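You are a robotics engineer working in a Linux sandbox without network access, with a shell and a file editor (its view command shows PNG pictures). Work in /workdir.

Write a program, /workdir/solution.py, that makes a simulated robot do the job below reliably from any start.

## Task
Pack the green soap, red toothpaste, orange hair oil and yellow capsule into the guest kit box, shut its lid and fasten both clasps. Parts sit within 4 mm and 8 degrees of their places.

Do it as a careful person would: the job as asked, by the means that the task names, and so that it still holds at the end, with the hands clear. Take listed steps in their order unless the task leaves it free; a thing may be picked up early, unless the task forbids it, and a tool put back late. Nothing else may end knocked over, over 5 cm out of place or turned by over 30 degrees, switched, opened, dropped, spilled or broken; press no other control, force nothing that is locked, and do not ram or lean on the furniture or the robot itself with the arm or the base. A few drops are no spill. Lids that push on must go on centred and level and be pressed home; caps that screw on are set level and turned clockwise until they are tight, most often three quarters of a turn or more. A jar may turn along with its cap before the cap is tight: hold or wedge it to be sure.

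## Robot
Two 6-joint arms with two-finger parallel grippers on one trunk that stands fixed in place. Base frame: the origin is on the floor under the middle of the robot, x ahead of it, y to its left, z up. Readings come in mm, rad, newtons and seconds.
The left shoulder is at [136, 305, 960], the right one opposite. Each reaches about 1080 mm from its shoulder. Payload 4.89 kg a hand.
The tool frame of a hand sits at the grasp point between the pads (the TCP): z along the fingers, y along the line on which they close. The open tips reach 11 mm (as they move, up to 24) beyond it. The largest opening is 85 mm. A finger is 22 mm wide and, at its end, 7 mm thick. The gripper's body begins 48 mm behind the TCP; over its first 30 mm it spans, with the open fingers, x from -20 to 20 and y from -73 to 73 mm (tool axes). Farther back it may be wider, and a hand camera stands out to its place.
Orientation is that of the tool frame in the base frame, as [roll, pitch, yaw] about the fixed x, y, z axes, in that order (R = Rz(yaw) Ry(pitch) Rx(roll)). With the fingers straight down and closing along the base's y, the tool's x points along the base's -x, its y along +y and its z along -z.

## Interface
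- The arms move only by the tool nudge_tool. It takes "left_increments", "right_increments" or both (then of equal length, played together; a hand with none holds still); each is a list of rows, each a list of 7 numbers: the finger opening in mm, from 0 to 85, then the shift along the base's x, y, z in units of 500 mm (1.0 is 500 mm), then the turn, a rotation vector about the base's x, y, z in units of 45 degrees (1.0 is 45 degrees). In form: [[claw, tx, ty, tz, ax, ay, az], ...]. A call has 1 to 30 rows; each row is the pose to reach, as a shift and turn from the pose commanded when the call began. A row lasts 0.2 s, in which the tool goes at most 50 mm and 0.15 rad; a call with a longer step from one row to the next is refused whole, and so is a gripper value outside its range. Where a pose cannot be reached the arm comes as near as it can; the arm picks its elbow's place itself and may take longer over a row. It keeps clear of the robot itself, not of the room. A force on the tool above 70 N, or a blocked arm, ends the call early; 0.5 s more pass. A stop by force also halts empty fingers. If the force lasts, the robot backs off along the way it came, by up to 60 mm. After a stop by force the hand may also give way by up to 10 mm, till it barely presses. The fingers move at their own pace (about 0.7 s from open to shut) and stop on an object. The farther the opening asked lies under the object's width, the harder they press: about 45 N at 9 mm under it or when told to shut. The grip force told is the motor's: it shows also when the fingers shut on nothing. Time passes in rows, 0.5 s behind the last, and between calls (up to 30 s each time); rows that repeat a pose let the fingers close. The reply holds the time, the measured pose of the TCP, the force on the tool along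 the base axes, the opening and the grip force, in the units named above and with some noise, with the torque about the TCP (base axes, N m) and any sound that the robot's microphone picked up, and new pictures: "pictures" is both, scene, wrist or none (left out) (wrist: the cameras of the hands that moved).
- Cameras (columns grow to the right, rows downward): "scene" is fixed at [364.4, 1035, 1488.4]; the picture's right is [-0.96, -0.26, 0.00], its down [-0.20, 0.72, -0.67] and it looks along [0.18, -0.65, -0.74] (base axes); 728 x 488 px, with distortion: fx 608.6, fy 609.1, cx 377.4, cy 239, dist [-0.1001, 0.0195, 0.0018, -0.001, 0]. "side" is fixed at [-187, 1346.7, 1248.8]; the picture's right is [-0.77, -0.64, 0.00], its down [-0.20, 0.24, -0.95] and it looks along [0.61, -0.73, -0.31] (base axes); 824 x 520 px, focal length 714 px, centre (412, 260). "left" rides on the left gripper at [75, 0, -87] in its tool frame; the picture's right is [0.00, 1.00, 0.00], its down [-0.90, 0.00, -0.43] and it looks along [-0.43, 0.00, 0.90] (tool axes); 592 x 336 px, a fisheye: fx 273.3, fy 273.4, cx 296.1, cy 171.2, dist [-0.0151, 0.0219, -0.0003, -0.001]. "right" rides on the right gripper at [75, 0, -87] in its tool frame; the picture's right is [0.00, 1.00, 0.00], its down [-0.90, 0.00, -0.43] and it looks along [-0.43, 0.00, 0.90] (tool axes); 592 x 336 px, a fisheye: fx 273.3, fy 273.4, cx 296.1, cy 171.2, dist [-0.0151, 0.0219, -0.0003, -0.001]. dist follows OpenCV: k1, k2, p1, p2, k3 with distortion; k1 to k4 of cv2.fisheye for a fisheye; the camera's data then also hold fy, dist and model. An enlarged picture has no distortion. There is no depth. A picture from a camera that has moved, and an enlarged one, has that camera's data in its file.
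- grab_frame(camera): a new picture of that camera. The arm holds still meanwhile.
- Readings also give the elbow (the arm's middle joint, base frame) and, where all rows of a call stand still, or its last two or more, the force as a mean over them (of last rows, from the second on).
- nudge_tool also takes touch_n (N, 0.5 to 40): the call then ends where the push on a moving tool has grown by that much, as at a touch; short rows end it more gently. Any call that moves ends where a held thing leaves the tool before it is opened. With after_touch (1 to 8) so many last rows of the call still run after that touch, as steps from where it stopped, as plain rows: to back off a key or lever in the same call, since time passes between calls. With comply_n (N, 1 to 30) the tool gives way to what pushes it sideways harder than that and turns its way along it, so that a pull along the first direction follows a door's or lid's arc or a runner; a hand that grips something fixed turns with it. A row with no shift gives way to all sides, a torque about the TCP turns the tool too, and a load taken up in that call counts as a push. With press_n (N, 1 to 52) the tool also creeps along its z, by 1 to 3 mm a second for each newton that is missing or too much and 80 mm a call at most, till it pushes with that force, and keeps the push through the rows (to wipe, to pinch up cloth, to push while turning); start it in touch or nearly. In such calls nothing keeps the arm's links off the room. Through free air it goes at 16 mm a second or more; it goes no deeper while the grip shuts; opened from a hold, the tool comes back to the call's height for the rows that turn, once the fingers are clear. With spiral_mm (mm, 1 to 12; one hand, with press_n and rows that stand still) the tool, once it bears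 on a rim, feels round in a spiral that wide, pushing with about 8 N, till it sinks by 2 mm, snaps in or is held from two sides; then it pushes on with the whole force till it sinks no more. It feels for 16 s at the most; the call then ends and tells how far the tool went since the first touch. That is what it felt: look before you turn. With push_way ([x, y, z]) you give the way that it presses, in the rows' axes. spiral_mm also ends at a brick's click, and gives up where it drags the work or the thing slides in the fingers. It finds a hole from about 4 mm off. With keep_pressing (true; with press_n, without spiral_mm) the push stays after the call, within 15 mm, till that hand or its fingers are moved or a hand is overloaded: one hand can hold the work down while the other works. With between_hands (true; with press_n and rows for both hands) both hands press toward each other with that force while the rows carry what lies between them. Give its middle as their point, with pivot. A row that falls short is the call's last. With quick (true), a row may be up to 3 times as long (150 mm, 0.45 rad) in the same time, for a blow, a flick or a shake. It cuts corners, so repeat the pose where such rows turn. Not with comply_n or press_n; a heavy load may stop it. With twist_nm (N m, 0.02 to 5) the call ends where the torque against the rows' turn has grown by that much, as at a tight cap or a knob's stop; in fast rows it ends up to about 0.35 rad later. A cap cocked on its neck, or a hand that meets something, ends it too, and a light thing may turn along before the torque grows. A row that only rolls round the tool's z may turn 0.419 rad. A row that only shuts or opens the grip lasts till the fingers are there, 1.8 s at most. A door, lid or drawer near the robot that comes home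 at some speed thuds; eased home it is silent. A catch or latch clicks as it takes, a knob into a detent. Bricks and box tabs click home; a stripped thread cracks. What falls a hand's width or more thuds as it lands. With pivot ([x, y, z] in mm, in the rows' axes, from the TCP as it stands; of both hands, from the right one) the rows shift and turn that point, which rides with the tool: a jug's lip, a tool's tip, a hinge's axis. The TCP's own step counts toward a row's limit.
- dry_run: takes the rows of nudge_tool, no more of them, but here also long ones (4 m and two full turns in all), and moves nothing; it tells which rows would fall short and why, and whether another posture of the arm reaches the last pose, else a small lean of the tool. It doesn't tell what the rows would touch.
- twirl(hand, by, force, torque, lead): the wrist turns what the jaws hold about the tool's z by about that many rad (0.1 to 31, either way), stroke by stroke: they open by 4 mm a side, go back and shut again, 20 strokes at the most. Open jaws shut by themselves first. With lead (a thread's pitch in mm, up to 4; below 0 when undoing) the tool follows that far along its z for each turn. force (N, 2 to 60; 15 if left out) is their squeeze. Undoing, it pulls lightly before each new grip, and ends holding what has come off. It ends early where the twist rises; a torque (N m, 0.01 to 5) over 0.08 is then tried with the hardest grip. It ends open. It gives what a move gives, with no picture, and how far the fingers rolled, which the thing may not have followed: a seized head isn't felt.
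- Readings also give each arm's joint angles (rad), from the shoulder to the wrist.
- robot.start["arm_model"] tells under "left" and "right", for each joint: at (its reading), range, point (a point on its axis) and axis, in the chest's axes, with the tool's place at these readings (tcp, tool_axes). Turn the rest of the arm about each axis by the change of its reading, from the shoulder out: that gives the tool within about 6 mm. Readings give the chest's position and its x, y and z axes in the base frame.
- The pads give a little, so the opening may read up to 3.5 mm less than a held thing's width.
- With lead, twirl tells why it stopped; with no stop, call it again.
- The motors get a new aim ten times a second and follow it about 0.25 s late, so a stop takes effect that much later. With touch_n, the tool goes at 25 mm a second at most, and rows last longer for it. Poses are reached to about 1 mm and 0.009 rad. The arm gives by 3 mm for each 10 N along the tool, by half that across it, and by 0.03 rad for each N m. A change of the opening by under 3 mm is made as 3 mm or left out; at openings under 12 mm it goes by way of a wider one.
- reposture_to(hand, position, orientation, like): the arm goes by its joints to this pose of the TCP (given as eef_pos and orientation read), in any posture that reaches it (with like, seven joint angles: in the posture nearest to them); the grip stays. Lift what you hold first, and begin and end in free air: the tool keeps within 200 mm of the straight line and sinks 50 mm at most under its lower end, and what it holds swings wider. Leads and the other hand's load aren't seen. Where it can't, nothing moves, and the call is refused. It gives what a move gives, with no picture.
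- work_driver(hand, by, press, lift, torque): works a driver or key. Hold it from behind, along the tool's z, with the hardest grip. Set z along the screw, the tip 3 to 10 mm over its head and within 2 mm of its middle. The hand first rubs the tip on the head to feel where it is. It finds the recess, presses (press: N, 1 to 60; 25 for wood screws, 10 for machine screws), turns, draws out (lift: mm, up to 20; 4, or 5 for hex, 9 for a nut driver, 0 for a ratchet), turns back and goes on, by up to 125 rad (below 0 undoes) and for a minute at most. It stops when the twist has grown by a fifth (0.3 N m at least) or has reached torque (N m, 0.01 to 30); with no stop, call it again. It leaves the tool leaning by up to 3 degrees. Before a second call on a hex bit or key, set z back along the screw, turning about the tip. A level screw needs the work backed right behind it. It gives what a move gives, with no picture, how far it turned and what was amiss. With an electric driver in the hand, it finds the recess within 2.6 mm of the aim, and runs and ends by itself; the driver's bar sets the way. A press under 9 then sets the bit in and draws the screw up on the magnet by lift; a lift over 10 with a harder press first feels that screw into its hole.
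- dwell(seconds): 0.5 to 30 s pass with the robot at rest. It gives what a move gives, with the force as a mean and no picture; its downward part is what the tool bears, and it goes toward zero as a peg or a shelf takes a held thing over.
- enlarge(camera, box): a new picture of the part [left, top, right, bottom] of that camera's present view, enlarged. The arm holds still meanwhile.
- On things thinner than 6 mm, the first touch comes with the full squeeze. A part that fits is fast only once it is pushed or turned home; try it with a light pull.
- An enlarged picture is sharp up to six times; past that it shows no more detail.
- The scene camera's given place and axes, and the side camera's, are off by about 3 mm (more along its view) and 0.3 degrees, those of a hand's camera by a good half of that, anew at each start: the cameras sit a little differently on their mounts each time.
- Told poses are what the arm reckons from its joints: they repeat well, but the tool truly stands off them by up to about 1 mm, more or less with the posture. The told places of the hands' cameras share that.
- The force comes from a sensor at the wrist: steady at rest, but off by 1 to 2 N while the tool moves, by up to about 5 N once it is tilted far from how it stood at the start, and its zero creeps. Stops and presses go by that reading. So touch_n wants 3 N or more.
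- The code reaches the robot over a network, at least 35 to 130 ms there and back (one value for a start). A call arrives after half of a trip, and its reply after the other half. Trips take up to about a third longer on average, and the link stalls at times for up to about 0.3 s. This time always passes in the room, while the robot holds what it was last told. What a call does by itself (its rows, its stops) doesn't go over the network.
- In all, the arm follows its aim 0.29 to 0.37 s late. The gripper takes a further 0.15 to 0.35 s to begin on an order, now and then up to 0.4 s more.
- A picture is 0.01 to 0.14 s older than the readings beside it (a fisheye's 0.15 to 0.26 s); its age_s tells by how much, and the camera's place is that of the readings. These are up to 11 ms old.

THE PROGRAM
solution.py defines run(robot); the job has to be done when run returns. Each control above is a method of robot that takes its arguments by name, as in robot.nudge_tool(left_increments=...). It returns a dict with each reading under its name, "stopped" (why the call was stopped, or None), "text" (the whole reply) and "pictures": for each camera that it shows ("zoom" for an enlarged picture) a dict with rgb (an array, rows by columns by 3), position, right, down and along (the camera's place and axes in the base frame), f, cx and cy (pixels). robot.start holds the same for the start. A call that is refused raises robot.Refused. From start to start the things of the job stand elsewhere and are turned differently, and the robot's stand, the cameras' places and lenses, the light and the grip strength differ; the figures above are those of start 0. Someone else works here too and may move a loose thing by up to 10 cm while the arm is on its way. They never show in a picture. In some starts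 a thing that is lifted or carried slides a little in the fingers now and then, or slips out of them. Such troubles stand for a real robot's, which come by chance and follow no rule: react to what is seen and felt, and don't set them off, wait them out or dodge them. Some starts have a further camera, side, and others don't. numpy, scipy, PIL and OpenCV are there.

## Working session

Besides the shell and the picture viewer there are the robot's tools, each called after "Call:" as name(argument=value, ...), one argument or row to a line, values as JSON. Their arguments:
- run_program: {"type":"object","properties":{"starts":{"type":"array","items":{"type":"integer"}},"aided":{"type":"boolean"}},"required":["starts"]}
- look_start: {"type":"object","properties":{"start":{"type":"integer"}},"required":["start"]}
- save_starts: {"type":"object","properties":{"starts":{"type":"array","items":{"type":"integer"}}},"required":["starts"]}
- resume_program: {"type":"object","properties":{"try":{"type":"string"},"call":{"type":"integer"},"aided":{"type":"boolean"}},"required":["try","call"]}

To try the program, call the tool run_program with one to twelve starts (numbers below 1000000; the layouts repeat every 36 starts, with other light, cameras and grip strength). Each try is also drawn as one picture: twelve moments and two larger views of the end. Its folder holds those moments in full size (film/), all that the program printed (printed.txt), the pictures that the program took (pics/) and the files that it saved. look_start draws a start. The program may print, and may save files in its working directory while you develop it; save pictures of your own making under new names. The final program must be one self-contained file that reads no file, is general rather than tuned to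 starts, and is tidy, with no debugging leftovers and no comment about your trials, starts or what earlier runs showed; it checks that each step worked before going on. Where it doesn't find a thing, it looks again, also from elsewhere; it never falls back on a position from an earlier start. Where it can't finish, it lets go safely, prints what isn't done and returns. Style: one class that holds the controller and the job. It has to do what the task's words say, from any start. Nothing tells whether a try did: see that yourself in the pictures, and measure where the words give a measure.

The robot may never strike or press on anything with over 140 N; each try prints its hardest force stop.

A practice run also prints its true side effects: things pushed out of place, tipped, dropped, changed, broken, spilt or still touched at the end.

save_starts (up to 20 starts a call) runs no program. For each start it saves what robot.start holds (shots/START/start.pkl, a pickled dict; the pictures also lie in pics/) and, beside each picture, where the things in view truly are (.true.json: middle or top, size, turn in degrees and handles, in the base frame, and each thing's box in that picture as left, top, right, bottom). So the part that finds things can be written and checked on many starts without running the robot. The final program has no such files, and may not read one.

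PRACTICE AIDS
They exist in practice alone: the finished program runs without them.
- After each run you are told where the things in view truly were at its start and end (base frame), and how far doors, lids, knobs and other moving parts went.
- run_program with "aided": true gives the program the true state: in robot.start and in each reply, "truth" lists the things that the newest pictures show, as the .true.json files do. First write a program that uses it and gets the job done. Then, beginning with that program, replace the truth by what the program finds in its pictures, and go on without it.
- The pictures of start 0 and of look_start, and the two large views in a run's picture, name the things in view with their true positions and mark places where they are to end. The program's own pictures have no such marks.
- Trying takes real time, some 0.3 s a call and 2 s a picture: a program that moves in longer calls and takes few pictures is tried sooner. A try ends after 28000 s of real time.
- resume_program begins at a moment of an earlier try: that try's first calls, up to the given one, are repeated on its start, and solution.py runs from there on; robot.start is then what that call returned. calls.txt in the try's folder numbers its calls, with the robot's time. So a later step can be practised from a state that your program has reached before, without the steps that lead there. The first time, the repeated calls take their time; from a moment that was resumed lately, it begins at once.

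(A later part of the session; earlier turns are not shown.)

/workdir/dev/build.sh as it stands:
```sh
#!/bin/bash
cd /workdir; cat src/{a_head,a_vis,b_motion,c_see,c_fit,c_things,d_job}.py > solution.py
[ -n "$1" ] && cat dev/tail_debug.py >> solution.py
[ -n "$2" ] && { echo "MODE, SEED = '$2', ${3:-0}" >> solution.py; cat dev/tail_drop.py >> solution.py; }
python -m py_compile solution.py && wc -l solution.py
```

```bash
cd /workdir; cat src/d_job.py
```

```text
    # The hand's poses at the box, in its frame; each function gives the ways to choose from

    def swing_ways(self, clasp, start, end, fold):
        """The lid is moved by a clasp pinched edge to edge.

        Up to half open the hand stays nearly upright and the clasp turns on its pin.
        Beyond that the hand turns with the lid and just lifts the box, which would tip otherwise.
        """
        upper = clasp == CLASPS[1]
        slope = np.radians(fold - 90 + start)
        outward = np.array([0, -np.cos(slope), np.sin(slope)])
        ways = []
        for extra, flip in product((0, 8, -8) if upper else (0,), (90, -90)):
            def hand(angle):
                return spin(x=105 + extra - angle if upper else 5 - angle / 6.5) @ spin(z=flip) @ DOWN
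            pinch = 16 * outward + 4 * hand(start)[:3, 2] if slope < 0.6 else 9 * outward
            grasp = shift(*pinch @ hand(start)[:3, :3] - (0, 0, tip_reach(11)))
            poses = []
            for part in np.sin(np.linspace(0, np.pi / 2, 30)):
                angle = start + (end - start) * part
                lift = upper * (2 if end > start else 1) * min(1, 6 * part, 5.7 - 6 * part)
                poses.append(shift(*apply(lid_pose(angle), (clasp, -48, 37)) + (0, 0, lift)) @ hand(angle) @ grasp)
            ways.append(np.array(poses))
        return ways

    def fasten_ways(self, clasp):
        """One fingertip rests on the lid while the other stands before the clasp."""
        pose = shift(clasp, 5.5, LID_TOP) @ spin(x=20) @ DOWN @ shift(0, -69 / 2, -tip_reach(69))
        return [np.array([shift(z=55) @ pose, pose]) @ spin(z=flip) for flip in (0, 180)]

    def push_ways(self, start):
        """The capsule is pushed into its corner, cradled between the edges of the two fingers."""
        place = np.array(ITEMS["capsule"].place[:2])
        way = unit(place - start)
        heading = np.degrees(np.arctan2(way[1], way[0]))
        spots = [(*start - 33 * way, 50), (*start - 33 * way, 8), (*place - 28 * way, 8)]
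        return [np.array([shift(*spot) @ spin(z=heading + flip) @ DOWN @ shift(z=-tip_reach(22)) for spot in spots])
                for flip in (0, 180)]

    def grasp(self, name, heading, along=0.0, pitch=0.0, roll=0.0):
        """The tool's pose in the frame of an item that it holds."""
        item = ITEMS[name]
        along += item.middle * np.cos(np.radians(heading))
        height = item.tips + 11 * np.sin(np.radians(abs(pitch))) * (item.tips < 8)
        return (spin(z=heading) @ shift(along, 0, height) @ spin(y=pitch) @ spin(x=roll) @ DOWN
                @ shift(z=-tip_reach(item.jaws[2])))

    def release_poses(self, name):
        """The item's poses in the box as it is let go; only the bottle has a right way round."""
        item = ITEMS[name]
        return [shift(*item.release) @ spin(z=item.heading + flip) for flip in ((0,) if name == "hair oil" else (0, 180))]

    def headings(self, name):
        return range(0, 360, 30 if name == "capsule" else 180)

    def packing_grasp(self, name, pose, box, lid):
        """The best upright grasp that leads straight into the box: (room, grasp, release pose)."""
        width = ITEMS[name].jaws[0]
        fixed = self.fixed_blocks(self.packer)
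        blocks = fixed + self.box_blocks(box, lid) + self.item_blocks(name)
        pairs = list(product([self.grasp(name, heading) for heading in self.headings(name)], self.release_poses(name)))
        takes = np.array([pose @ grasp for grasp, _ in pairs])
        gives = np.array([box @ release @ grasp for grasp, release in pairs])
        rooms = np.min([self.room(lift @ poses, width, near, self.packer)
                        for lift in (shift(), shift(z=50)) for poses, near in ((takes, blocks), (gives, fixed))], axis=0)
        turns = abs(self.posture(self.packer, takes).roll - self.posture(self.packer, gives).roll)
        best = np.argmax(np.minimum(rooms, 10) - turns / 100)
        return (rooms[best], *pairs[best])

    def work_room(self, hand, box, ways):
        """The room of this hand in the tightest of its tasks at a box that stands there."""
        blocks = self.fixed_blocks(hand)
        least = np.inf
        for options in ways:
            least = min(least, self.roomiest([box @ poses for poses in options], 50, blocks, hand)[1])
            if least < 0:
                break
        return least

    def choose_station(self):
        """Choose the hand that packs, and the nearest place for the box where it has room to."""
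        ways = [self.fasten_ways(clasp) for clasp in CLASPS]
        ways += [self.swing_ways(CLASPS[1], HALF_OPEN, OPEN + 4, 95), self.swing_ways(CLASPS[0], 0, HALF_OPEN, 95),
                 self.push_ways(np.array(ITEMS["capsule"].release[:2]))]
        ways += [[np.array([shift(z=z) @ self.release_poses(name)[0] @ self.grasp(name, flip) for z in (0, 60)])
                  for flip in (0, 180)] for name in ITEMS]
        spots = np.array([self.box[:2, 3]] + [pose[:2, 3] for pose in self.items.values()])
        drawback = {hand: 60 * (norm(spots - self.shoulder[hand][:2], axis=1) > 940).sum() + 40 * (hand != self.packer)
                    for hand in HANDS}
        inland = self.inland()
        footprint = corners((-76, 76), (-70, 50), (0,))
        for hand, distance in sorted(product(HANDS, (0, 15, 30, 45, 70, 100, 130, 160, 200)),
                                     key=lambda option: drawback[option[0]] + option[1]):
            stations = [shift(*distance * spin(z=angle)[:3, 0]) @ self.box for angle in range(0, 360, 20)]
            stations = [box for box in stations if inland[self.cell(box[:2, 3])] > 85
                        and apply(inv(self.leaflet) @ box, footprint)[:, 1].max() < -15] if distance else [self.box]
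            rooms = [self.work_room(hand, box, ways) for box in stations]
            if rooms and max(rooms) > (7 if distance else 3):
                self.packer = hand
                return stations[np.argmax(rooms)]
        raise RuntimeError("the box is out of reach")

    # Handling things

    def take(self, name, plan, approach):
        """Pick an item up by the grasp that plan() gives for the place where it is last seen."""
        _, squeeze, expected, _ = ITEMS[name].jaws
        for _ in range(5):
            known, grasp = self.items[name], plan()
            self.travel(shift(z=50) @ known @ grasp, approach)
            moved = self.see_item(name) if tilt_of(known) < 5 else 0
            if moved < 5:
                break
            if moved == np.inf:
                self.search_item(name)
        else:
            raise RuntimeError(f"the {name} is not where it was seen")
        target = self.items[name] @ grasp
        self.move(shift(z=45) @ target, shift(z=28) @ target, step=20)
        self.lower(target)
        self.jaws(squeeze)
        if abs(self.width() - expected) > 3.5:
            self.jaws(approach)
            raise RuntimeError(f"the fingers did not get the {name}")
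        self.held = Record(name=name, pose=inv(grasp))
        self.rise(CARRY - np.clip(self.items[name][2, 3] - TABLE, 0, FLOOR))

    def release(self):
        """Let the held item go and draw the fingers out."""
        name = self.held.name
        self.items[name], self.held = self.tool() @ self.held.pose, None
        self.jaws(ITEMS[name].jaws[3])
        self.rise(50)

    def loose_grasp(self, name, hand, width):
        """The plainest grasp with room that serves to move an item about: (room, grasp)."""
        options = product(self.headings(name), (0,) if name == "capsule" else (0, -14, 14),
                          (0, -10, 10, -20, 20), (0, -6, 6))
        grasps = np.array([self.grasp(name, *option) for option in sorted(options, key=lambda way: norm(way[1:]))])
        table = (np.eye(4), (0, -2000, 0), (2000, 2000, TABLE - 5))
        blocks = self.fixed_blocks(hand) + self.hollow_box_blocks() + self.item_blocks(name) + [table]
        rooms = np.min([self.room(shift(z=z) @ self.items[name] @ grasps, width, blocks, hand) for z in (0, 50)], 0)
        return rooms.max(), grasps[np.argmax(np.minimum(rooms, 4))]

    def relocate(self, name, station):
        """Move an item to a free spot from which it can be packed, or else make room for the fingers at it."""
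        wide, *_, narrow = ITEMS[name].jaws
        ways = [(hand, width) for hand in sorted(HANDS, key=self.packer.__ne__) for width in (wide, narrow + 3)]
        rooms = [min(2, self.loose_grasp(name, *way)[0]) for way in ways]
        hand, width = ways[np.argmax(rooms)]

        def plan():
            room, grasp = self.loose_grasp(name, hand, width)
            if room < -4:
                raise RuntimeError(f"the fingers have no room at the {name}")
            return grasp

        if max(rooms) < -2:
            return self.make_room(name)
        self.use(hand)
        self.take(name, plan, width)
        self.put_aside(station)

    def make_room(self, name):
        """Free an item that the fingers cannot get round: swing the lid off it, or slide it into the open."""
        self.use(self.packer)
        spot = self.items[name][:3, 3]
        if self.in_box(name):
            self.adjust(name)
        elif self.lid > 100 and apply(inv(self.box), spot)[1] > 30:
            self.swing(CLASPS[1], HALF_OPEN)
            self.relocate(name, self.box)
        else:
            clear = self.inland(self.fixed_blocks()[:1] + self.box_blocks(self.box, self.lid) + self.item_blocks(name))
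            steps = [35 * spin(z=angle)[:2, 0] for angle in range(0, 360, 20)]
            self.slide_item(name, max(steps, key=lambda step: clear[self.cell(spot[:2] + step)]))
            self.search_item(name)

    def put_aside(self, station):
        """Set the held item down on the nearest spot that is clear of the work at the box."""
        name, grasp = self.held.name, inv(self.held.pose)
        here = self.tool() @ self.held.pose
        front = apply(station, (0, -60, 0))[:2]
        inland = self.inland()
        spots = [here[:2, 3] + step for step in product(range(-400, 401, 25), repeat=2)]
        spots = [(spot, turn) for spot in spots if inland[self.cell(spot)] > 75 for turn in (0, 50, -50)]
        spots.sort(key=lambda spot: norm(spot[0] - here[:2, 3]) + 0.7 * norm(spot[0] - front) + abs(spot[1]))
        poses = np.array([on_table(*spot, yaw_of(here) + turn) for spot, turn in spots])
        blocks = self.all_blocks(name) + self.track_blocks(station)
        rooms = np.min([self.room(shift(z=z) @ poses @ grasp, ITEMS[name].jaws[0], blocks, load=self.held)
                        for z in (0, 50)], axis=0)
        for pose in poses[rooms > 18]:
            if self.packing_grasp(name, pose, station, OPEN)[0] > 9:
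                self.travel(shift(z=CARRY) @ pose @ grasp)
                self.feel(shift(z=-1) @ pose @ grasp, 4, 5)
                return self.release()
        raise RuntimeError(f"there is no free spot for the {name}")

    def track_blocks(self, station):
        """The ground that the box covers on its way to its station."""
        offset = station[:3, 3] - self.box[:3, 3]
        return [(shift(*offset * part) @ self.box, (-76, -52, 0), (76, 50, 42)) for part in np.linspace(0, 1, 6)]

    def drag(self, spot, offset, turn, width, depth):
        """Press both fingertips lightly on a surface and slide it; they stand along the x axis of spot."""
        end = shift(*offset) @ spot @ spin(z=turn)
        ways = [np.array([shift(z=35) @ spot, spot, end]) @ spin(z=flip) @ spin(y=pitch) @ DOWN
                @ shift(z=-tip_reach(width)) for pitch in (0, 12, -12) for flip in (90, -90)]
        lid = self.box_blocks(self.box, self.lid)[1:] if self.lid > 8 else []
        index, room = self.roomiest(ways, width, self.fixed_blocks() + lid)
        if room < -4:
            raise RuntimeError("there is no room to slide it")
        above, start, end = ways[index]
        self.travel(above, width)
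        if self.feel(shift(z=6) @ start, 2.5, 4):
            self.rise(4)
        if not self.feel(shift(z=-5) @ start, 1, 3):
            raise RuntimeError("the fingertips found nothing to slide")
        pressed = shift(z=-depth) @ self.tool()
        self.move(pressed, end @ inv(start) @ pressed, step=max(1, min(8, norm(offset) / 6)), turn=1.5, hold=1)
        self.rise(40)

    def slide_item(self, name, offset, turn=0.0):
        """Slide an item by its top; in the box the fingers keep off the walls, and press too lightly to move it."""
        length, _, height = ITEMS[name].size
        pose = self.items[name]
        top = apply(pose, (1.5 * ITEMS[name].middle, 0, height))
        if self.in_box(name):
            top = apply(self.box, np.clip(apply(inv(self.box), top), (-55, -28.5, 0), (55, 28.5, 99)))
        self.drag(shift(*top) @ spin(z=yaw_of(pose)), offset, turn, 36 * (length > 60 and tilt_of(pose) < 10), 1.1)
        self.items[name] = shift(*offset) @ pose @ spin(z=turn)

    def slide_box(self, station):
        """Slide the box to another place on the table, by its lid or by what is uppermost in it."""
        top = FLOOR + sum(ITEMS[name].size[2] for name in ("soap", "hair oil") if self.in_box(name))
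        spot, width = (shift(0, 8, LID_TOP), 70) if self.lid < 8 else (shift(-12, -3, top), 36)
        for _ in range(3):
            before = self.box[:2, 3]
            if norm(station[:2, 3] - before) < 5:
                return
            self.drag(self.box @ spot, station[:2, 3] - before, 0, width, 1.5 if self.lid < 8 else 3)
            self.set_box(shift(*station[:2, 3] - before) @ self.box)
            self.inspect_box()
            self.slid += self.box[:2, 3] - before
        raise RuntimeError("the box does not slide")

    def approach_box(self, pose, width):
        """Go to a pose in the box's frame, and see from there that the box has not moved."""
        known = self.box
        self.travel(known @ pose, width)
        if not self.see_box():
            self.inspect_box()
            if norm(between(known, self.box)) > 12:
                raise RuntimeError("the box has been moved")
            self.travel(self.box @ pose, width)

    def swing(self, clasp, end):
        """Take the lid by a clasp and swing it to an angle."""
        start, upper = self.lid, clasp == CLASPS[1]
        poses = self.choose(self.swing_ways(clasp, start, end, self.folds[clasp]), 30, "swing the lid")
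        self.approach_box(shift(z=45) @ poses[0], 30)
        poses = self.box @ poses
        self.move(shift(z=35) @ poses[0], poses[0], step=12)
        self.jaws(7 if upper else 11)
        if not 11.8 < self.width() < 15:
            raise RuntimeError("the fingers did not get the clasp")
        self.move(*poses[1:])
        self.lid = end
        if not upper:
            self.folds[clasp] = np.clip(self.folds[clasp] - (end - start) * 5.5 / 6.5, 25, 95)
        self.jaws(30)
        self.rise(45)
        self.inspect_box()

    def pack(self, name):
        """Carry an item from the table into the box."""
        chosen = Record()

        def plan():
            room, grasp, chosen.release = self.packing_grasp(name, self.items[name], self.box, self.lid)
            if room < 0:
                raise RuntimeError(f"the {name} has to be moved first")
            return grasp

        if tilt_of(self.items[name]) > 5 or self.packing_grasp(name, self.items[name], self.box, self.lid)[0] < 0:
            self.relocate(name, self.box)
            return self.use(self.packer)
        self.take(name, plan, ITEMS[name].jaws[0])
        hover, inside = (shift(*(*ITEMS[name].entry, z) - chosen.release[:3, 3]) @ chosen.release
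                         for z in (CARRY, RIM - 4))
        self.approach_box(hover @ inv(self.held.pose), None)
        hover, inside, release = self.box @ [hover, inside, chosen.release] @ inv(self.held.pose)
        self.move(hover, hold=1)
        self.lower(inside)
        self.move(shift(z=inside[2, 3] - release[2, 3]) @ release, step=1.5)
        self.lower(release, slack=5)
        self.release()

    def error(self, name):
        """How far an item lies from its place, in the box's axes, and how far it is turned."""
        pose = inv(self.box) @ self.items[name]
        turn = 0 if name == "capsule" else wrap(yaw_of(pose), 360 / len(self.release_poses(name)))
        return pose[:3, 3] - ITEMS[name].place, turn

    def in_place(self, name, slack):
        offset, turn = self.error(name)
        return norm(offset) < slack and np.hypot(turn, tilt_of(self.items[name])) < 2 * slack

    def in_box(self, name):
        return (abs(apply(inv(self.box), self.items[name][:3, 3])[:2]) < (76, 48)).all()

    def adjust(self, name):
        """Bring an item that lies in the box to its place."""
        offset, turn = self.error(name)
        behind = apply(inv(self.box), self.items[name][:3, 3]) + 33 * unit(offset)
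        if name == "capsule" and not self.in_box("soap") and (abs(behind[:2]) < (50, 22)).all():
            poses = self.choose(self.push_ways(offset[:2] + ITEMS[name].place[:2]), 22, "push the capsule")
            self.approach_box(poses[0], 22)
            above, start, end = self.box @ poses
            self.move(above)
            self.lower(start)
            self.move(end, step=3, hold=1)
            self.move(shift(*4 * unit(start[:3, 3] - end[:3, 3])) @ end)
            self.rise(45)
            self.items[name] = self.box @ shift(*ITEMS[name].place)
        else:
            self.slide_item(name, -self.box[:2, :2] @ offset[:2], -np.clip(turn, -20, 20))

    def fasten(self, clasp):
        """Press the lid home with one finger and snap the clasp shut with the other."""
        above, pose = self.choose(self.fasten_ways(clasp), 69, "fasten the clasp")
        self.approach_box(above, 69)
        pose = self.box @ pose
        self.move(self.box @ above, shift(z=29) @ pose)
        self.move(shift(z=5) @ pose, step=3)
        if not self.feel(shift(z=-6) @ pose, 1, 4):
            raise RuntimeError("the finger did not find the lid")
        for depth, width, inward in ((8.5, 63, 2.6), (3, 59, 1.7), (3, 55, 1.7)):
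            self.follow([shift(z=-depth) @ self.tool()], step=1, hold=2)
            self.follow([shift(*inward * self.box[:3, 1]) @ self.tool()], grip=width, step=1, hold=3)
            clicked = "click" in self.readings["text"]
            if clicked:
                break
        self.follow([shift(z=12) @ self.tool()], grip=70, step=3, hold=1)
        self.rise(50)
        self.folds[clasp] = 0.0 if clicked else 30.0

    # The job

    def in_track(self, name, station):
        """Whether an item lies where the box would pass on its way to its station."""
        length, breadth, _ = ITEMS[name].size
        sides = corners(np.linspace(-length / 2, length / 2, 7), (-breadth / 2, breadth / 2), (5,))
        return any(distance(apply(self.items[name], sides), block).min() < 10
                   for block in self.track_blocks(station)[1:])

    def prepare(self):
        """Unless the box is at its station: put it where a hand can work, and clear what it or its lid would block."""
        if self.station is not None and norm(between(self.station, self.box)) < 25:
            return
        self.station = None
        self.choose_station()
        self.use(self.packer)
        self.calibrate()
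        station = self.choose_station()
        for least, name in product((4, 0), filterfalse(self.in_box, ITEMS)):
            if self.in_track(name, station) or self.packing_grasp(name, self.items[name], station, OPEN + 3)[0] < least:
                self.relocate(name, station)
        self.use(self.packer)
        self.calibrate()
        self.slide_box(station)
        self.station = self.box

    def open_lid(self):
        for _ in range(5):
            self.prepare()
            if self.lid > OPEN - 5:
                return
            self.swing(*((CLASPS[0], HALF_OPEN) if self.lid < HALF_OPEN - 10 else (CLASPS[1], OPEN)))
        raise RuntimeError("the lid does not open")

    def fill(self):
        """Pack the items in order, and look after each move at all that lie in the box."""
        moves = dict.fromkeys(ITEMS, 0)
        while True:
            self.open_lid()
            last = max([0] + [index for index, name in enumerate(ITEMS) if self.in_box(name)])
            amiss = [name for index, name in enumerate(ITEMS)
                     if not self.in_place(name, 2.0 if index >= last and moves[name] < 4 else 3.4)]
            self.undone = [f"packing the {name}" for name in amiss] + self.undone[-2:]
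            if not amiss:
                return
            name = amiss[0]
            moves[name] += 1
            if moves[name] > 6:
                raise RuntimeError(f"the {name} does not go into its place")
            askew = max(tilt_of(self.items[name]), abs(self.error(name)[1])) > 12
            (self.adjust if self.in_box(name) and not askew else self.pack)(name)
            self.inspect_box()

    def shut_lid(self):
        for _ in range(5):
            self.prepare()
            if self.lid < 8:
                self.undone.remove("shutting the lid")
                return
            self.swing(*((CLASPS[1], HALF_OPEN) if self.lid > HALF_OPEN + 12 else (CLASPS[0], 0.0)))
        raise RuntimeError("the lid does not shut")

    def fasten_clasps(self):
        self.prepare()
        for clasp in CLASPS:
            if self.folds[clasp] > 12:
                self.fasten(clasp)
        self.inspect_box()
        for clasp in CLASPS:
            self.inspect_clasp(clasp)
        if max(self.folds.values()) > 12:
            raise RuntimeError("a clasp is still open")
        self.undone.remove("fastening the clasps")

    def restore_box(self):
        if norm(self.slid) > 20:
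            self.slide_box(shift(*-self.slid) @ self.box)

    def let_go(self):
        """After a mishap: set down what is still held, open the fingers and draw them clear."""
        if self.held:
            name = self.held.name
            below = self.tool() @ self.held.pose
            self.items[name] = on_table(*below[:2, 3], yaw_of(below))
            if self.width() > ITEMS[name].jaws[1] + 1:
                try:
                    self.rise(max(1, TABLE + CARRY - below[2, 3]))
                    return self.put_aside(self.box)
                except RuntimeError:
                    below = self.tool() @ self.held.pose
                    self.follow([shift(z=TABLE - below[2, 3]) @ self.tool()], step=5, touch_n=4)
            self.held, self.fallen = None, name
        self.jaws(min(85, self.width() + 8))
        self.follow([shift(z=np.clip(TABLE + CRUISE - self.tool()[2, 3], 0, 60)) @ self.tool()], step=15)

    def attempt(self, stage, tries):
        """Carry out a stage; after a mishap let go, look again and take it up from what is seen."""
        for count in range(tries):
            try:
                if count and stage != self.survey:
                    self.review()
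                return stage()
            except (RuntimeError, self.robot.Refused) as trouble:
                print(f"{stage.__name__}: {trouble}")
                self.let_go()
        raise RuntimeError(f"{stage.__name__} failed {tries} times")

    def run(self):
        try:
            for self.hand in reversed(HANDS):
                self.park()
            for stage, tries in ((self.survey, 2), (self.prepare, 6), (self.open_lid, 4), (self.fill, 10),
                                 (self.shut_lid, 4), (self.fasten_clasps, 5), (self.restore_box, 2)):
                self.attempt(stage, tries)
        except (RuntimeError, self.robot.Refused) as trouble:
            print(f"Stopped: {trouble}.")
        try:
            self.park()
        except (RuntimeError, self.robot.Refused) as trouble:
            print(f"The hand stays over the table: {trouble}.")
        print("Not done: " + ", ".join(self.undone) + "." if self.undone else "The guest kit is packed and fastened.")


def run(robot):
    GuestKitPacker(robot).run()
```

```bash
cd /workdir; cat dev/lg.sh dev/odd.sh dev/tail_debug.py
```

```text
#!/bin/bash
sed 's/the force on the tool changed by as much as was asked.*/touch/; s/(left hand)//; s/(right hand)//; s/; the commanded pose.*//; s/stopped in //; s/\.0\b//g; s/'"'"'//g' $1/log.txt
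#!/bin/bash
for r in /workdir/runs/$1*; do echo "== ${r##*/}"; /workdir/dev/lg.sh $r | grep -E -B${2:-0} 'FALSE|!!|load|search|err |adjust [sth]|Traceback|click 5|clasps \[ ?[0-9][0-9]' | grep -v '^--' | cut -c1-170 | head -${3:-14}; done


import pickle as _p, sys as _s, copy as _c, traceback as _tb
np.set_printoptions(precision=1, suppress=True, linewidth=200)
_f = {}
_N = dict(zip(ITEMS, ('yellow coffee capsule', 'green wrapped soap', 'red toothpaste carton', 'orange hair oil bottle')))
_T = {}
def log(*a):
    if 'l' not in _f: _f['l'] = open('log.txt', 'w', buffering=1)
    print(*a, file=_f['l'])
def _tbox(): b = _T['guest kit box']; return on_table(*b['centre'][:2], b['yaw']) @ shift(y=1.5)
def _e(A, B, per=360): D = inv(B) @ A; return np.r_[D[:2, 3], wrap(yaw_of(D), per)]
def _titem(k): t = _T[_N[k]]; return shift(z=t['foot_top_z'][0] - 740) @ on_table(*t['centre'][:2], t['yaw'])
def _state(self):
    o = f'box {self.box[:2, 3]} {yaw_of(self.box):.0f} lid {self.lid}'
    if 'guest kit box' in _T: o += f" (E{_e(self.box, _tbox())} lid {_T.get('guest box lid', {}).get('now')})"
    for k in self.items:
        if self.in_box(k) and self.lid > 100 and (k == _f.get('last') or not self.in_place(k, 2)):
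            e, t = self.error(k); o += f' {k[0]}{np.r_[e, t]}'
            if _N[k] in _T and 'guest kit box' in _T: o += f"(T{(inv(_tbox()) @ _titem(k))[:3, 3] - ITEMS[k].place} tilt {_T[_N[k]].get('tilt')})"
    return o
class _Robot:
    def __init__(s, r): s.r = r; _T.update({t['name']: t for t in r.start.get('truth') or []})
    def __getattr__(s, n): return getattr(s.r, n)
    def enlarge(s, **k):
        r = s.r.enlarge(**k); _T.update({t['name']: t for t in r.get('truth') or []}); return r
def _wrap(name):
    fn = getattr(GuestKitPacker, name)
    def w(self, *a, **k):
        if name == 'look':
            if 'm' not in _f: _f['m'] = open('meta.pkl', 'wb', buffering=0); _f['n'] = -1
            _f['n'] += 1
            st = _c.deepcopy({n: v for n, v in vars(self).items() if n not in ('robot', 'cameras', 'readings')})
            st['readings'] = {n: v for n, v in self.readings.items() if n not in ('pictures', 'truth')}
        elif name not in _QUIET: log(name, *[x for x in a if isinstance(x, (str, float, int, list))], self.hand[0], 't', round(self.readings['time']))
        if name in ('pack', 'adjust'): _f['last'] = a[0]
        try: r = fn(self, *a, **k)
        except RuntimeError as e:
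            if not hasattr(e, 'seen'): log('  !!', name, str(e)[:120], '#', _f.get('n')); e.seen = 1
            raise
        n = _f.get('n')
        if name == 'look': _p.dump(dict(tag=_s._getframe(1).f_code.co_name, camera=a[0], state=st, truth=dict(_T)), _f['m'])
        if name == 'choose_station' and norm((r - self.box)[:2, 3]): log('  station', self.packer, (r - self.box)[:2, 3])
        if name == 'inspect_box': log(f'  #{n}', _state(self))
        if name in ('see_box', 'locate_box', 'examine_item') and not r or name == 'see_item' and r > 15: log(f'  #{n}', name, 'FALSE')
        if name == 'fit_item' and _s._getframe(1).f_code.co_name == 'examine_item':
            t = _T.get(_N[a[1]]); c = apply(r.pose, (0, 0, ITEMS[a[1]].size[2] / 2))
            log(f'  #{n} examine', round(r.share, 2), apply(inv(self.box), c), round(yaw_of(inv(self.box) @ r.pose)), 'tilt', round(tilt_of(r.pose)), *(['T', apply(inv(self.box), t['centre']), round(wrap(t['yaw'] - yaw_of(self.box))), t.get('tilt')] if t and not k else []))
        if name == 'clasp_contrast' and _s._getframe(1).f_code.co_name == 'inspect_clasp': log(f'  #{n} clasps', (r[CLASPS.index(_s._getframe(1).f_locals['clasp'])] * 100).round(), [_T.get(c, {}).get('now') for c in ('right clasp', 'left clasp')])
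        if name == 'fit' and _s._getframe(1).f_code.co_name == 'see_load' and (norm(r.state) > 3.5 or r.share < .6): log(f'  #{n} load', r.state, round(r.share, 2), *([(inv(self.tool() @ self.held.pose) @ _titem(self.held.name))[:3, 3], _T[_N[self.held.name]].get('tilt')] if _T else []))
        if name in ('survey', 'calibrate') and self.leaflet is not None:
            log(f'  #{n}', name, 'leaflet', self.leaflet[:2, 3].round(), round(yaw_of(self.leaflet)), *([_e(self.leaflet, on_table(*_T['leaflet']['centre'][:2], _T['leaflet']['yaw']) @ shift(y=-103))] if 'leaflet' in _T else []))
        if name == 'follow':
            x = [l[:90] for l in self.readings['text'].split('\n') if l.startswith(('heard', 'stopped'))]
            e = between(self.tool(), a[0][-1])
            F = np.array(self.readings[self.hand + '_ft_force'])
            st = [f.name for f in _tb.extract_stack()[-6:]]
            usual = ('fasten' in st or 'drag' in st or 'put_aside' in st and norm(e[0]) < 2.5) and norm(F) < 20 and not any('thud' in l for l in x)
            if 'fasten' in st and any('click' in l for l in x): log('     click', self.grip[self.hand], round(norm(F)))
            if not usual and (x or norm(e[0]) > 1.5 or norm(F) > 6): log('    ', self.readings['time'], 'err', e[0], 'F', F, 'w', self.width(), *x)
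        return r
    w.__name__ = name
    setattr(GuestKitPacker, name, w)
_QUIET = 'follow look inspect_box see_item see_box locate_box clasp_contrast fit calibrate choose_station travel take fit_item examine_item'.split()
for _n in _QUIET + 'survey search_item relocate slide_box swing pack adjust fasten let_go put_aside review make_room slide_item'.split(): _wrap(_n)
def run(robot):
    _f.clear(); _T.clear()
    try: GuestKitPacker(_Robot(robot)).run()
    except Exception: log(_tb.format_exc()); raise
```

```bash
cd /workdir; dev/build.sh debug drop
```

```text
1615 solution.py
```

Call:
run_program(
  starts=[140,141,142,143],
  aided=true,
)

```text
start 140: the program ran to its end; ended at 758 s after 364 calls; force stops 0; side effects: none; picture: runs/021_start140/film.png
truly, at the start (base frame, mm): guest kit box middle [698.0, -40.0, 756.0], turned 42.0 degrees; red toothpaste carton middle [773.0, 172.0, 749.0], turned -113.0 degrees; green wrapped soap middle [799.0, 67.0, 748.0], turned -172.0 degrees; yellow coffee capsule middle [596.0, -157.0, 753.0], turned -14.0 degrees; orange hair oil bottle middle [513.0, 6.0, 748.0], turned 60.0 degrees; leaflet middle [846.0, -152.0, 873.0], turned -129.0 degrees; guest box lid middle [697.0, -39.0, 780.0], turned to -0.0 degrees (shut 0.0, open 170.0)
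truly, at the end (base frame, mm): guest kit box middle [676.0, -19.0, 756.0], turned 43.0 degrees; red toothpaste carton middle [773.0, 172.0, 749.0], turned -113.0 degrees; green wrapped soap middle [799.0, 67.0, 748.0], turned -172.0 degrees; yellow coffee capsule middle [569.0, -133.0, 754.0], turned 167.0 degrees; orange hair oil bottle middle [488.0, -44.0, 748.0], turned 60.0 degrees
truly, parts that move: guest box lid turns from 0 (shut) to 170 (open) degrees: -0 at the start, -0 to 123.3 on the way, 123.2 at the end; right clasp turns from 0 (shut) to 95 (open) degrees: 95 at the start, 39.6 to 95 on the way, 39.6 at the end; left clasp turns from 0 (shut) to 95 (open) degrees: 95 at the start, 93.7 to 95 on the way, 93.7 at the end
fill: the held thing left the tool
fill: it is not clear how the capsule lies
fill: it is not clear how the capsule lies
fill: it is not clear how the capsule lies
fill: it is not clear how the capsule lies
fill: it is not clear how the capsule lies
fill: it is not clear how the capsule lies
fill: it is not clear how the capsule lies
fill: it is not clear how the capsule lies
fill: it is not clear how the capsule lies
Stopped: fill failed 10 times.
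Not done: packing the capsule, packing the soap, packing the toothpaste, packing the hair oil, shutting the lid, fastening the clasps.

start 141: the program ran to its end; ended at 552 s after 237 calls; force stops 0; side effects: none; picture: runs/021_start141/film.png
truly, at the start (base frame, mm): guest kit box middle [777.0, 360.0, 756.0], turned 40.0 degrees; red toothpaste carton middle [622.0, 188.0, 749.0], turned -142.0 degrees; green wrapped soap middle [866.0, 192.0, 748.0], turned 147.0 degrees; yellow coffee capsule middle [765.0, 179.0, 753.0], turned 157.0 degrees; orange hair oil bottle middle [483.0, 13.0, 748.0], turned 79.0 degrees; guest box lid middle [776.0, 361.0, 780.0], turned to -0.0 degrees (shut 0.0, open 170.0); left clasp middle [782.0, 289.0, 780.0], turned to 95.0 degrees (shut 0.0, open 95.0); right clasp middle [846.0, 344.0, 780.0], turned to 95.0 degrees (shut 0.0, open 95.0); leaflet middle [887.0, -55.0, 873.0], turned -138.0 degrees
truly, at the end (base frame, mm): guest kit box middle [777.0, 359.0, 756.0], turned 41.0 degrees; red toothpaste carton middle [622.0, 188.0, 749.0], turned -142.0 degrees; green wrapped soap middle [866.0, 192.0, 748.0], turned 147.0 degrees; yellow coffee capsule middle [859.0, 248.0, 756.0], turned -104.0 degrees; orange hair oil bottle middle [483.0, 13.0, 748.0], turned 79.0 degrees; left clasp middle [671.0, 419.0, 855.0], turned to 94.1 degrees (shut 0.0, open 95.0); right clasp middle [741.0, 466.0, 859.0], turned to 39.1 degrees (shut 0.0, open 95.0)
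truly, parts that move: guest box lid turns from 0 (shut) to 170 (open) degrees: -0 at the start, -0 to 124.1 on the way, 124 at the end; left clasp turns from 0 (shut) to 95 (open) degrees: 95 at the start, 93.6 to 95 on the way, 94.1 at the end; right clasp turns from 0 (shut) to 95 (open) degrees: 95 at the start, 39.1 to 95 on the way, 39.1 at the end
fill: the held thing left the tool
fill: it is not clear how the capsule lies
fill: the capsule has slid in the fingers
fill: it is not clear how the capsule lies
fill: the capsule has slid in the fingers
fill: it is not clear how the capsule lies
fill: the capsule has slid in the fingers
fill: it is not clear how the capsule lies
fill: the capsule has slid in the fingers
fill: it is not clear how the capsule lies
Stopped: fill failed 10 times.
Not done: packing the capsule, packing the soap, packing the toothpaste, packing the hair oil, shutting the lid, fastening the clasps.

start 142: the program ran to its end; ended at 629 s after 300 calls; force stops 0; side effects: none; picture: runs/021_start142/film.png
truly, at the start (base frame, mm): guest kit box middle [669.0, 155.0, 756.0], turned -99.0 degrees; red toothpaste carton middle [907.0, 247.0, 749.0], turned -4.0 degrees; green wrapped soap middle [845.0, 403.0, 748.0], turned -81.0 degrees; yellow coffee capsule middle [638.0, -29.0, 753.0], turned 32.0 degrees; orange hair oil bottle middle [557.0, 34.0, 748.0], turned -173.0 degrees; guest box lid middle [671.0, 155.0, 780.0], turned to -0.0 degrees (shut 0.0, open 170.0); leaflet middle [904.0, -50.0, 873.0], turned -134.0 degrees
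truly, at the end (base frame, mm): guest kit box middle [668.0, 150.0, 756.0], turned -99.0 degrees; red toothpaste carton middle [640.0, 163.0, 753.0], turned -98.0 degrees; green wrapped soap middle [678.0, 175.0, 752.0], turned -99.0 degrees; yellow coffee capsule middle [680.0, 102.0, 757.0], turned -45.0 degrees; orange hair oil bottle middle [644.0, 163.0, 771.0], turned -106.0 degrees
truly, parts that move: guest box lid turns from 0 (shut) to 170 (open) degrees: -0 at the start, -0 to 125.6 on the way, 125.6 at the end; right clasp turns from 0 (shut) to 95 (open) degrees: 95 at the start, 39.5 to 95 on the way, 39.6 at the end; left clasp turns from 0 (shut) to 95 (open) degrees: 95 at the start, 93.9 to 95 on the way, 94 at the end
fill: the held thing left the tool
fill: the held thing left the tool
fill: the held thing left the tool
fill: the held thing left the tool
fill: it is not clear how the toothpaste lies
fill: it is not clear how the toothpaste lies
fill: it is not clear how the toothpaste lies
fill: it is not clear how the toothpaste lies
fill: it is not clear how the toothpaste lies
fill: it is not clear how the toothpaste lies
Stopped: fill failed 10 times.
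Not done: packing the toothpaste, packing the hair oil, shutting the lid, fastening the clasps.

start 143: the program ran to its end; ended at 666 s after 321 calls; force stops 0; side effects: none; picture: runs/021_start143/film.png
truly, at the start (base frame, mm): guest kit box middle [621.0, 52.0, 756.0], turned 9.0 degrees; red toothpaste carton middle [724.0, 344.0, 749.0], turned 86.0 degrees; green wrapped soap middle [766.0, 220.0, 748.0], turned -73.0 degrees; yellow coffee capsule middle [511.0, 153.0, 753.0], turned 53.0 degrees; orange hair oil bottle middle [545.0, -95.0, 748.0], turned 8.0 degrees; guest box lid middle [621.0, 54.0, 780.0], turned to -0.0 degrees (shut 0.0, open 170.0); leaflet middle [861.0, 4.0, 873.0], turned -135.0 degrees
truly, at the end (base frame, mm): guest kit box middle [618.0, 51.0, 756.0], turned 9.0 degrees; red toothpaste carton middle [615.0, 21.0, 753.0], turned 8.0 degrees; green wrapped soap middle [592.0, 54.0, 752.0], turned -170.0 degrees; yellow coffee capsule middle [661.0, 77.0, 757.0], turned 160.0 degrees; orange hair oil bottle middle [602.0, 47.0, 768.0], turned 9.0 degrees
truly, parts that move: guest box lid turns from 0 (shut) to 170 (open) degrees: -0 at the start, -0 to 126.1 on the way, -0 at the end; right clasp turns from 0 (shut) to 95 (open) degrees: 95 at the start, -0 to 95 on the way, -0 at the end; left clasp turns from 0 (shut) to 95 (open) degrees: 95 at the start, -0 to 95 on the way, -0 at the end
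fill: the held thing left the tool
fill: the held thing left the tool
fill: the hand met something on its way down
fill: the held thing left the tool
fill: the held thing left the tool
The guest kit is packed and fastened.
```

```bash
cd /workdir; for s in 140 141; do echo == $s; dev/lg.sh runs/021_start$s | cut -c1-170 | sed -n '/pack capsule/,$p' | head -32; done
```

```text
== 140
pack capsule l t 110
DROP capsule [-85.4 -28.6  42. ] -7
  !! travel the held thing left the tool # 16
let_go l t 132
review l t 135
survey l t 135
  #17 survey leaflet [769. -89.] -130 [-0.2  3.2 -0.6]
  #18 box [674.3 -18.1] 42 lid 122.5 (E[-0.6  0.3 -0.7] lid 123.2)
search_item capsule l t 145
  #20 examine 0 [-84.5 -28.7  13.5] -7 tilt 0
  #20 examine_item FALSE
survey [capsule] l t 158
  #24 survey leaflet [769. -89.] -130 [-0.2  3.2 -0.6]
  #26 examine 0 [-149.6  -13.8   13.5] -42 tilt 0
  #26 examine_item FALSE
  !! search_item it is not clear how the capsule lies # 26
let_go l t 188
review l t 191
survey l t 191
  #30 survey leaflet [769. -89.] -130 [-0.2  3.2 -0.6]
  #31 box [674.5 -17.9] 42 lid 122.5 (E[-0.4  0.4 -0.7] lid 123.2)
pack capsule l t 211
  #32 see_item FALSE
search_item capsule l t 214
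  #34 examine 0 [-149.8  -13.9   13.5] -42 tilt 0
  #34 examine_item FALSE
survey [capsule] l t 228
  #38 survey leaflet [769. -89.] -130 [-0.2  3.2 -0.6]
  #40 examine 0 [-149.8  -13.9   13.5] -42 tilt 0
  #40 examine_item FALSE
  !! search_item it is not clear how the capsule lies # 40
let_go l t 258
== 141
pack capsule l t 68
DROP capsule [-27.8 -44.2  42.1] 22
  !! travel the held thing left the tool # 13
let_go l t 90
review l t 94
survey l t 94
  #14 survey leaflet [820.  16.] -138 [ 2.6  5.1 -0.2]
search_item capsule l t 102
  #17 examine 0.3 [  -5.7 -138.7   28.6] -42 tilt 20
  #17 examine_item FALSE
survey [capsule] l t 116
  #18 survey leaflet [820.  16.] -138 [ 2.6  5.1 -0.2]
  #20 examine 0.31 [ -12.8 -141.3   28.6] -41 tilt 13
  #20 examine_item FALSE
  !! search_item it is not clear how the capsule lies # 20
let_go l t 137
review l t 140
survey l t 140
  #21 survey leaflet [820.  16.] -138 [ 2.6  5.1 -0.2]
  #22 box [775.5 360.5] 40 lid 123 (E[-0.1  0.6 -0.5] lid 124)
pack capsule l t 150
  #25 load [0. 0. 0. 0.] 0 [-134.1  -52.1  -64. ] 118
  !! see_box the capsule has slid in the fingers # 25
let_go l t 167
review l t 171
survey l t 171
  #26 survey leaflet [820.  16.] -138 [ 2.6  5.1 -0.2]
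search_item capsule l t 182
  #29 examine 0.51 [ -13.7 -141.4   24.4] -41 tilt 16
  #29 examine 0.24 [ -10.7 -144.5   13.5] -41 tilt 0 T [ -11.6 -131.5   16. ] -144 118
  #29 box [775.4 360.5] 40 lid 123 (E[-0.2  0.7 -0.5] lid 124)
search_item capsule l t 196
```

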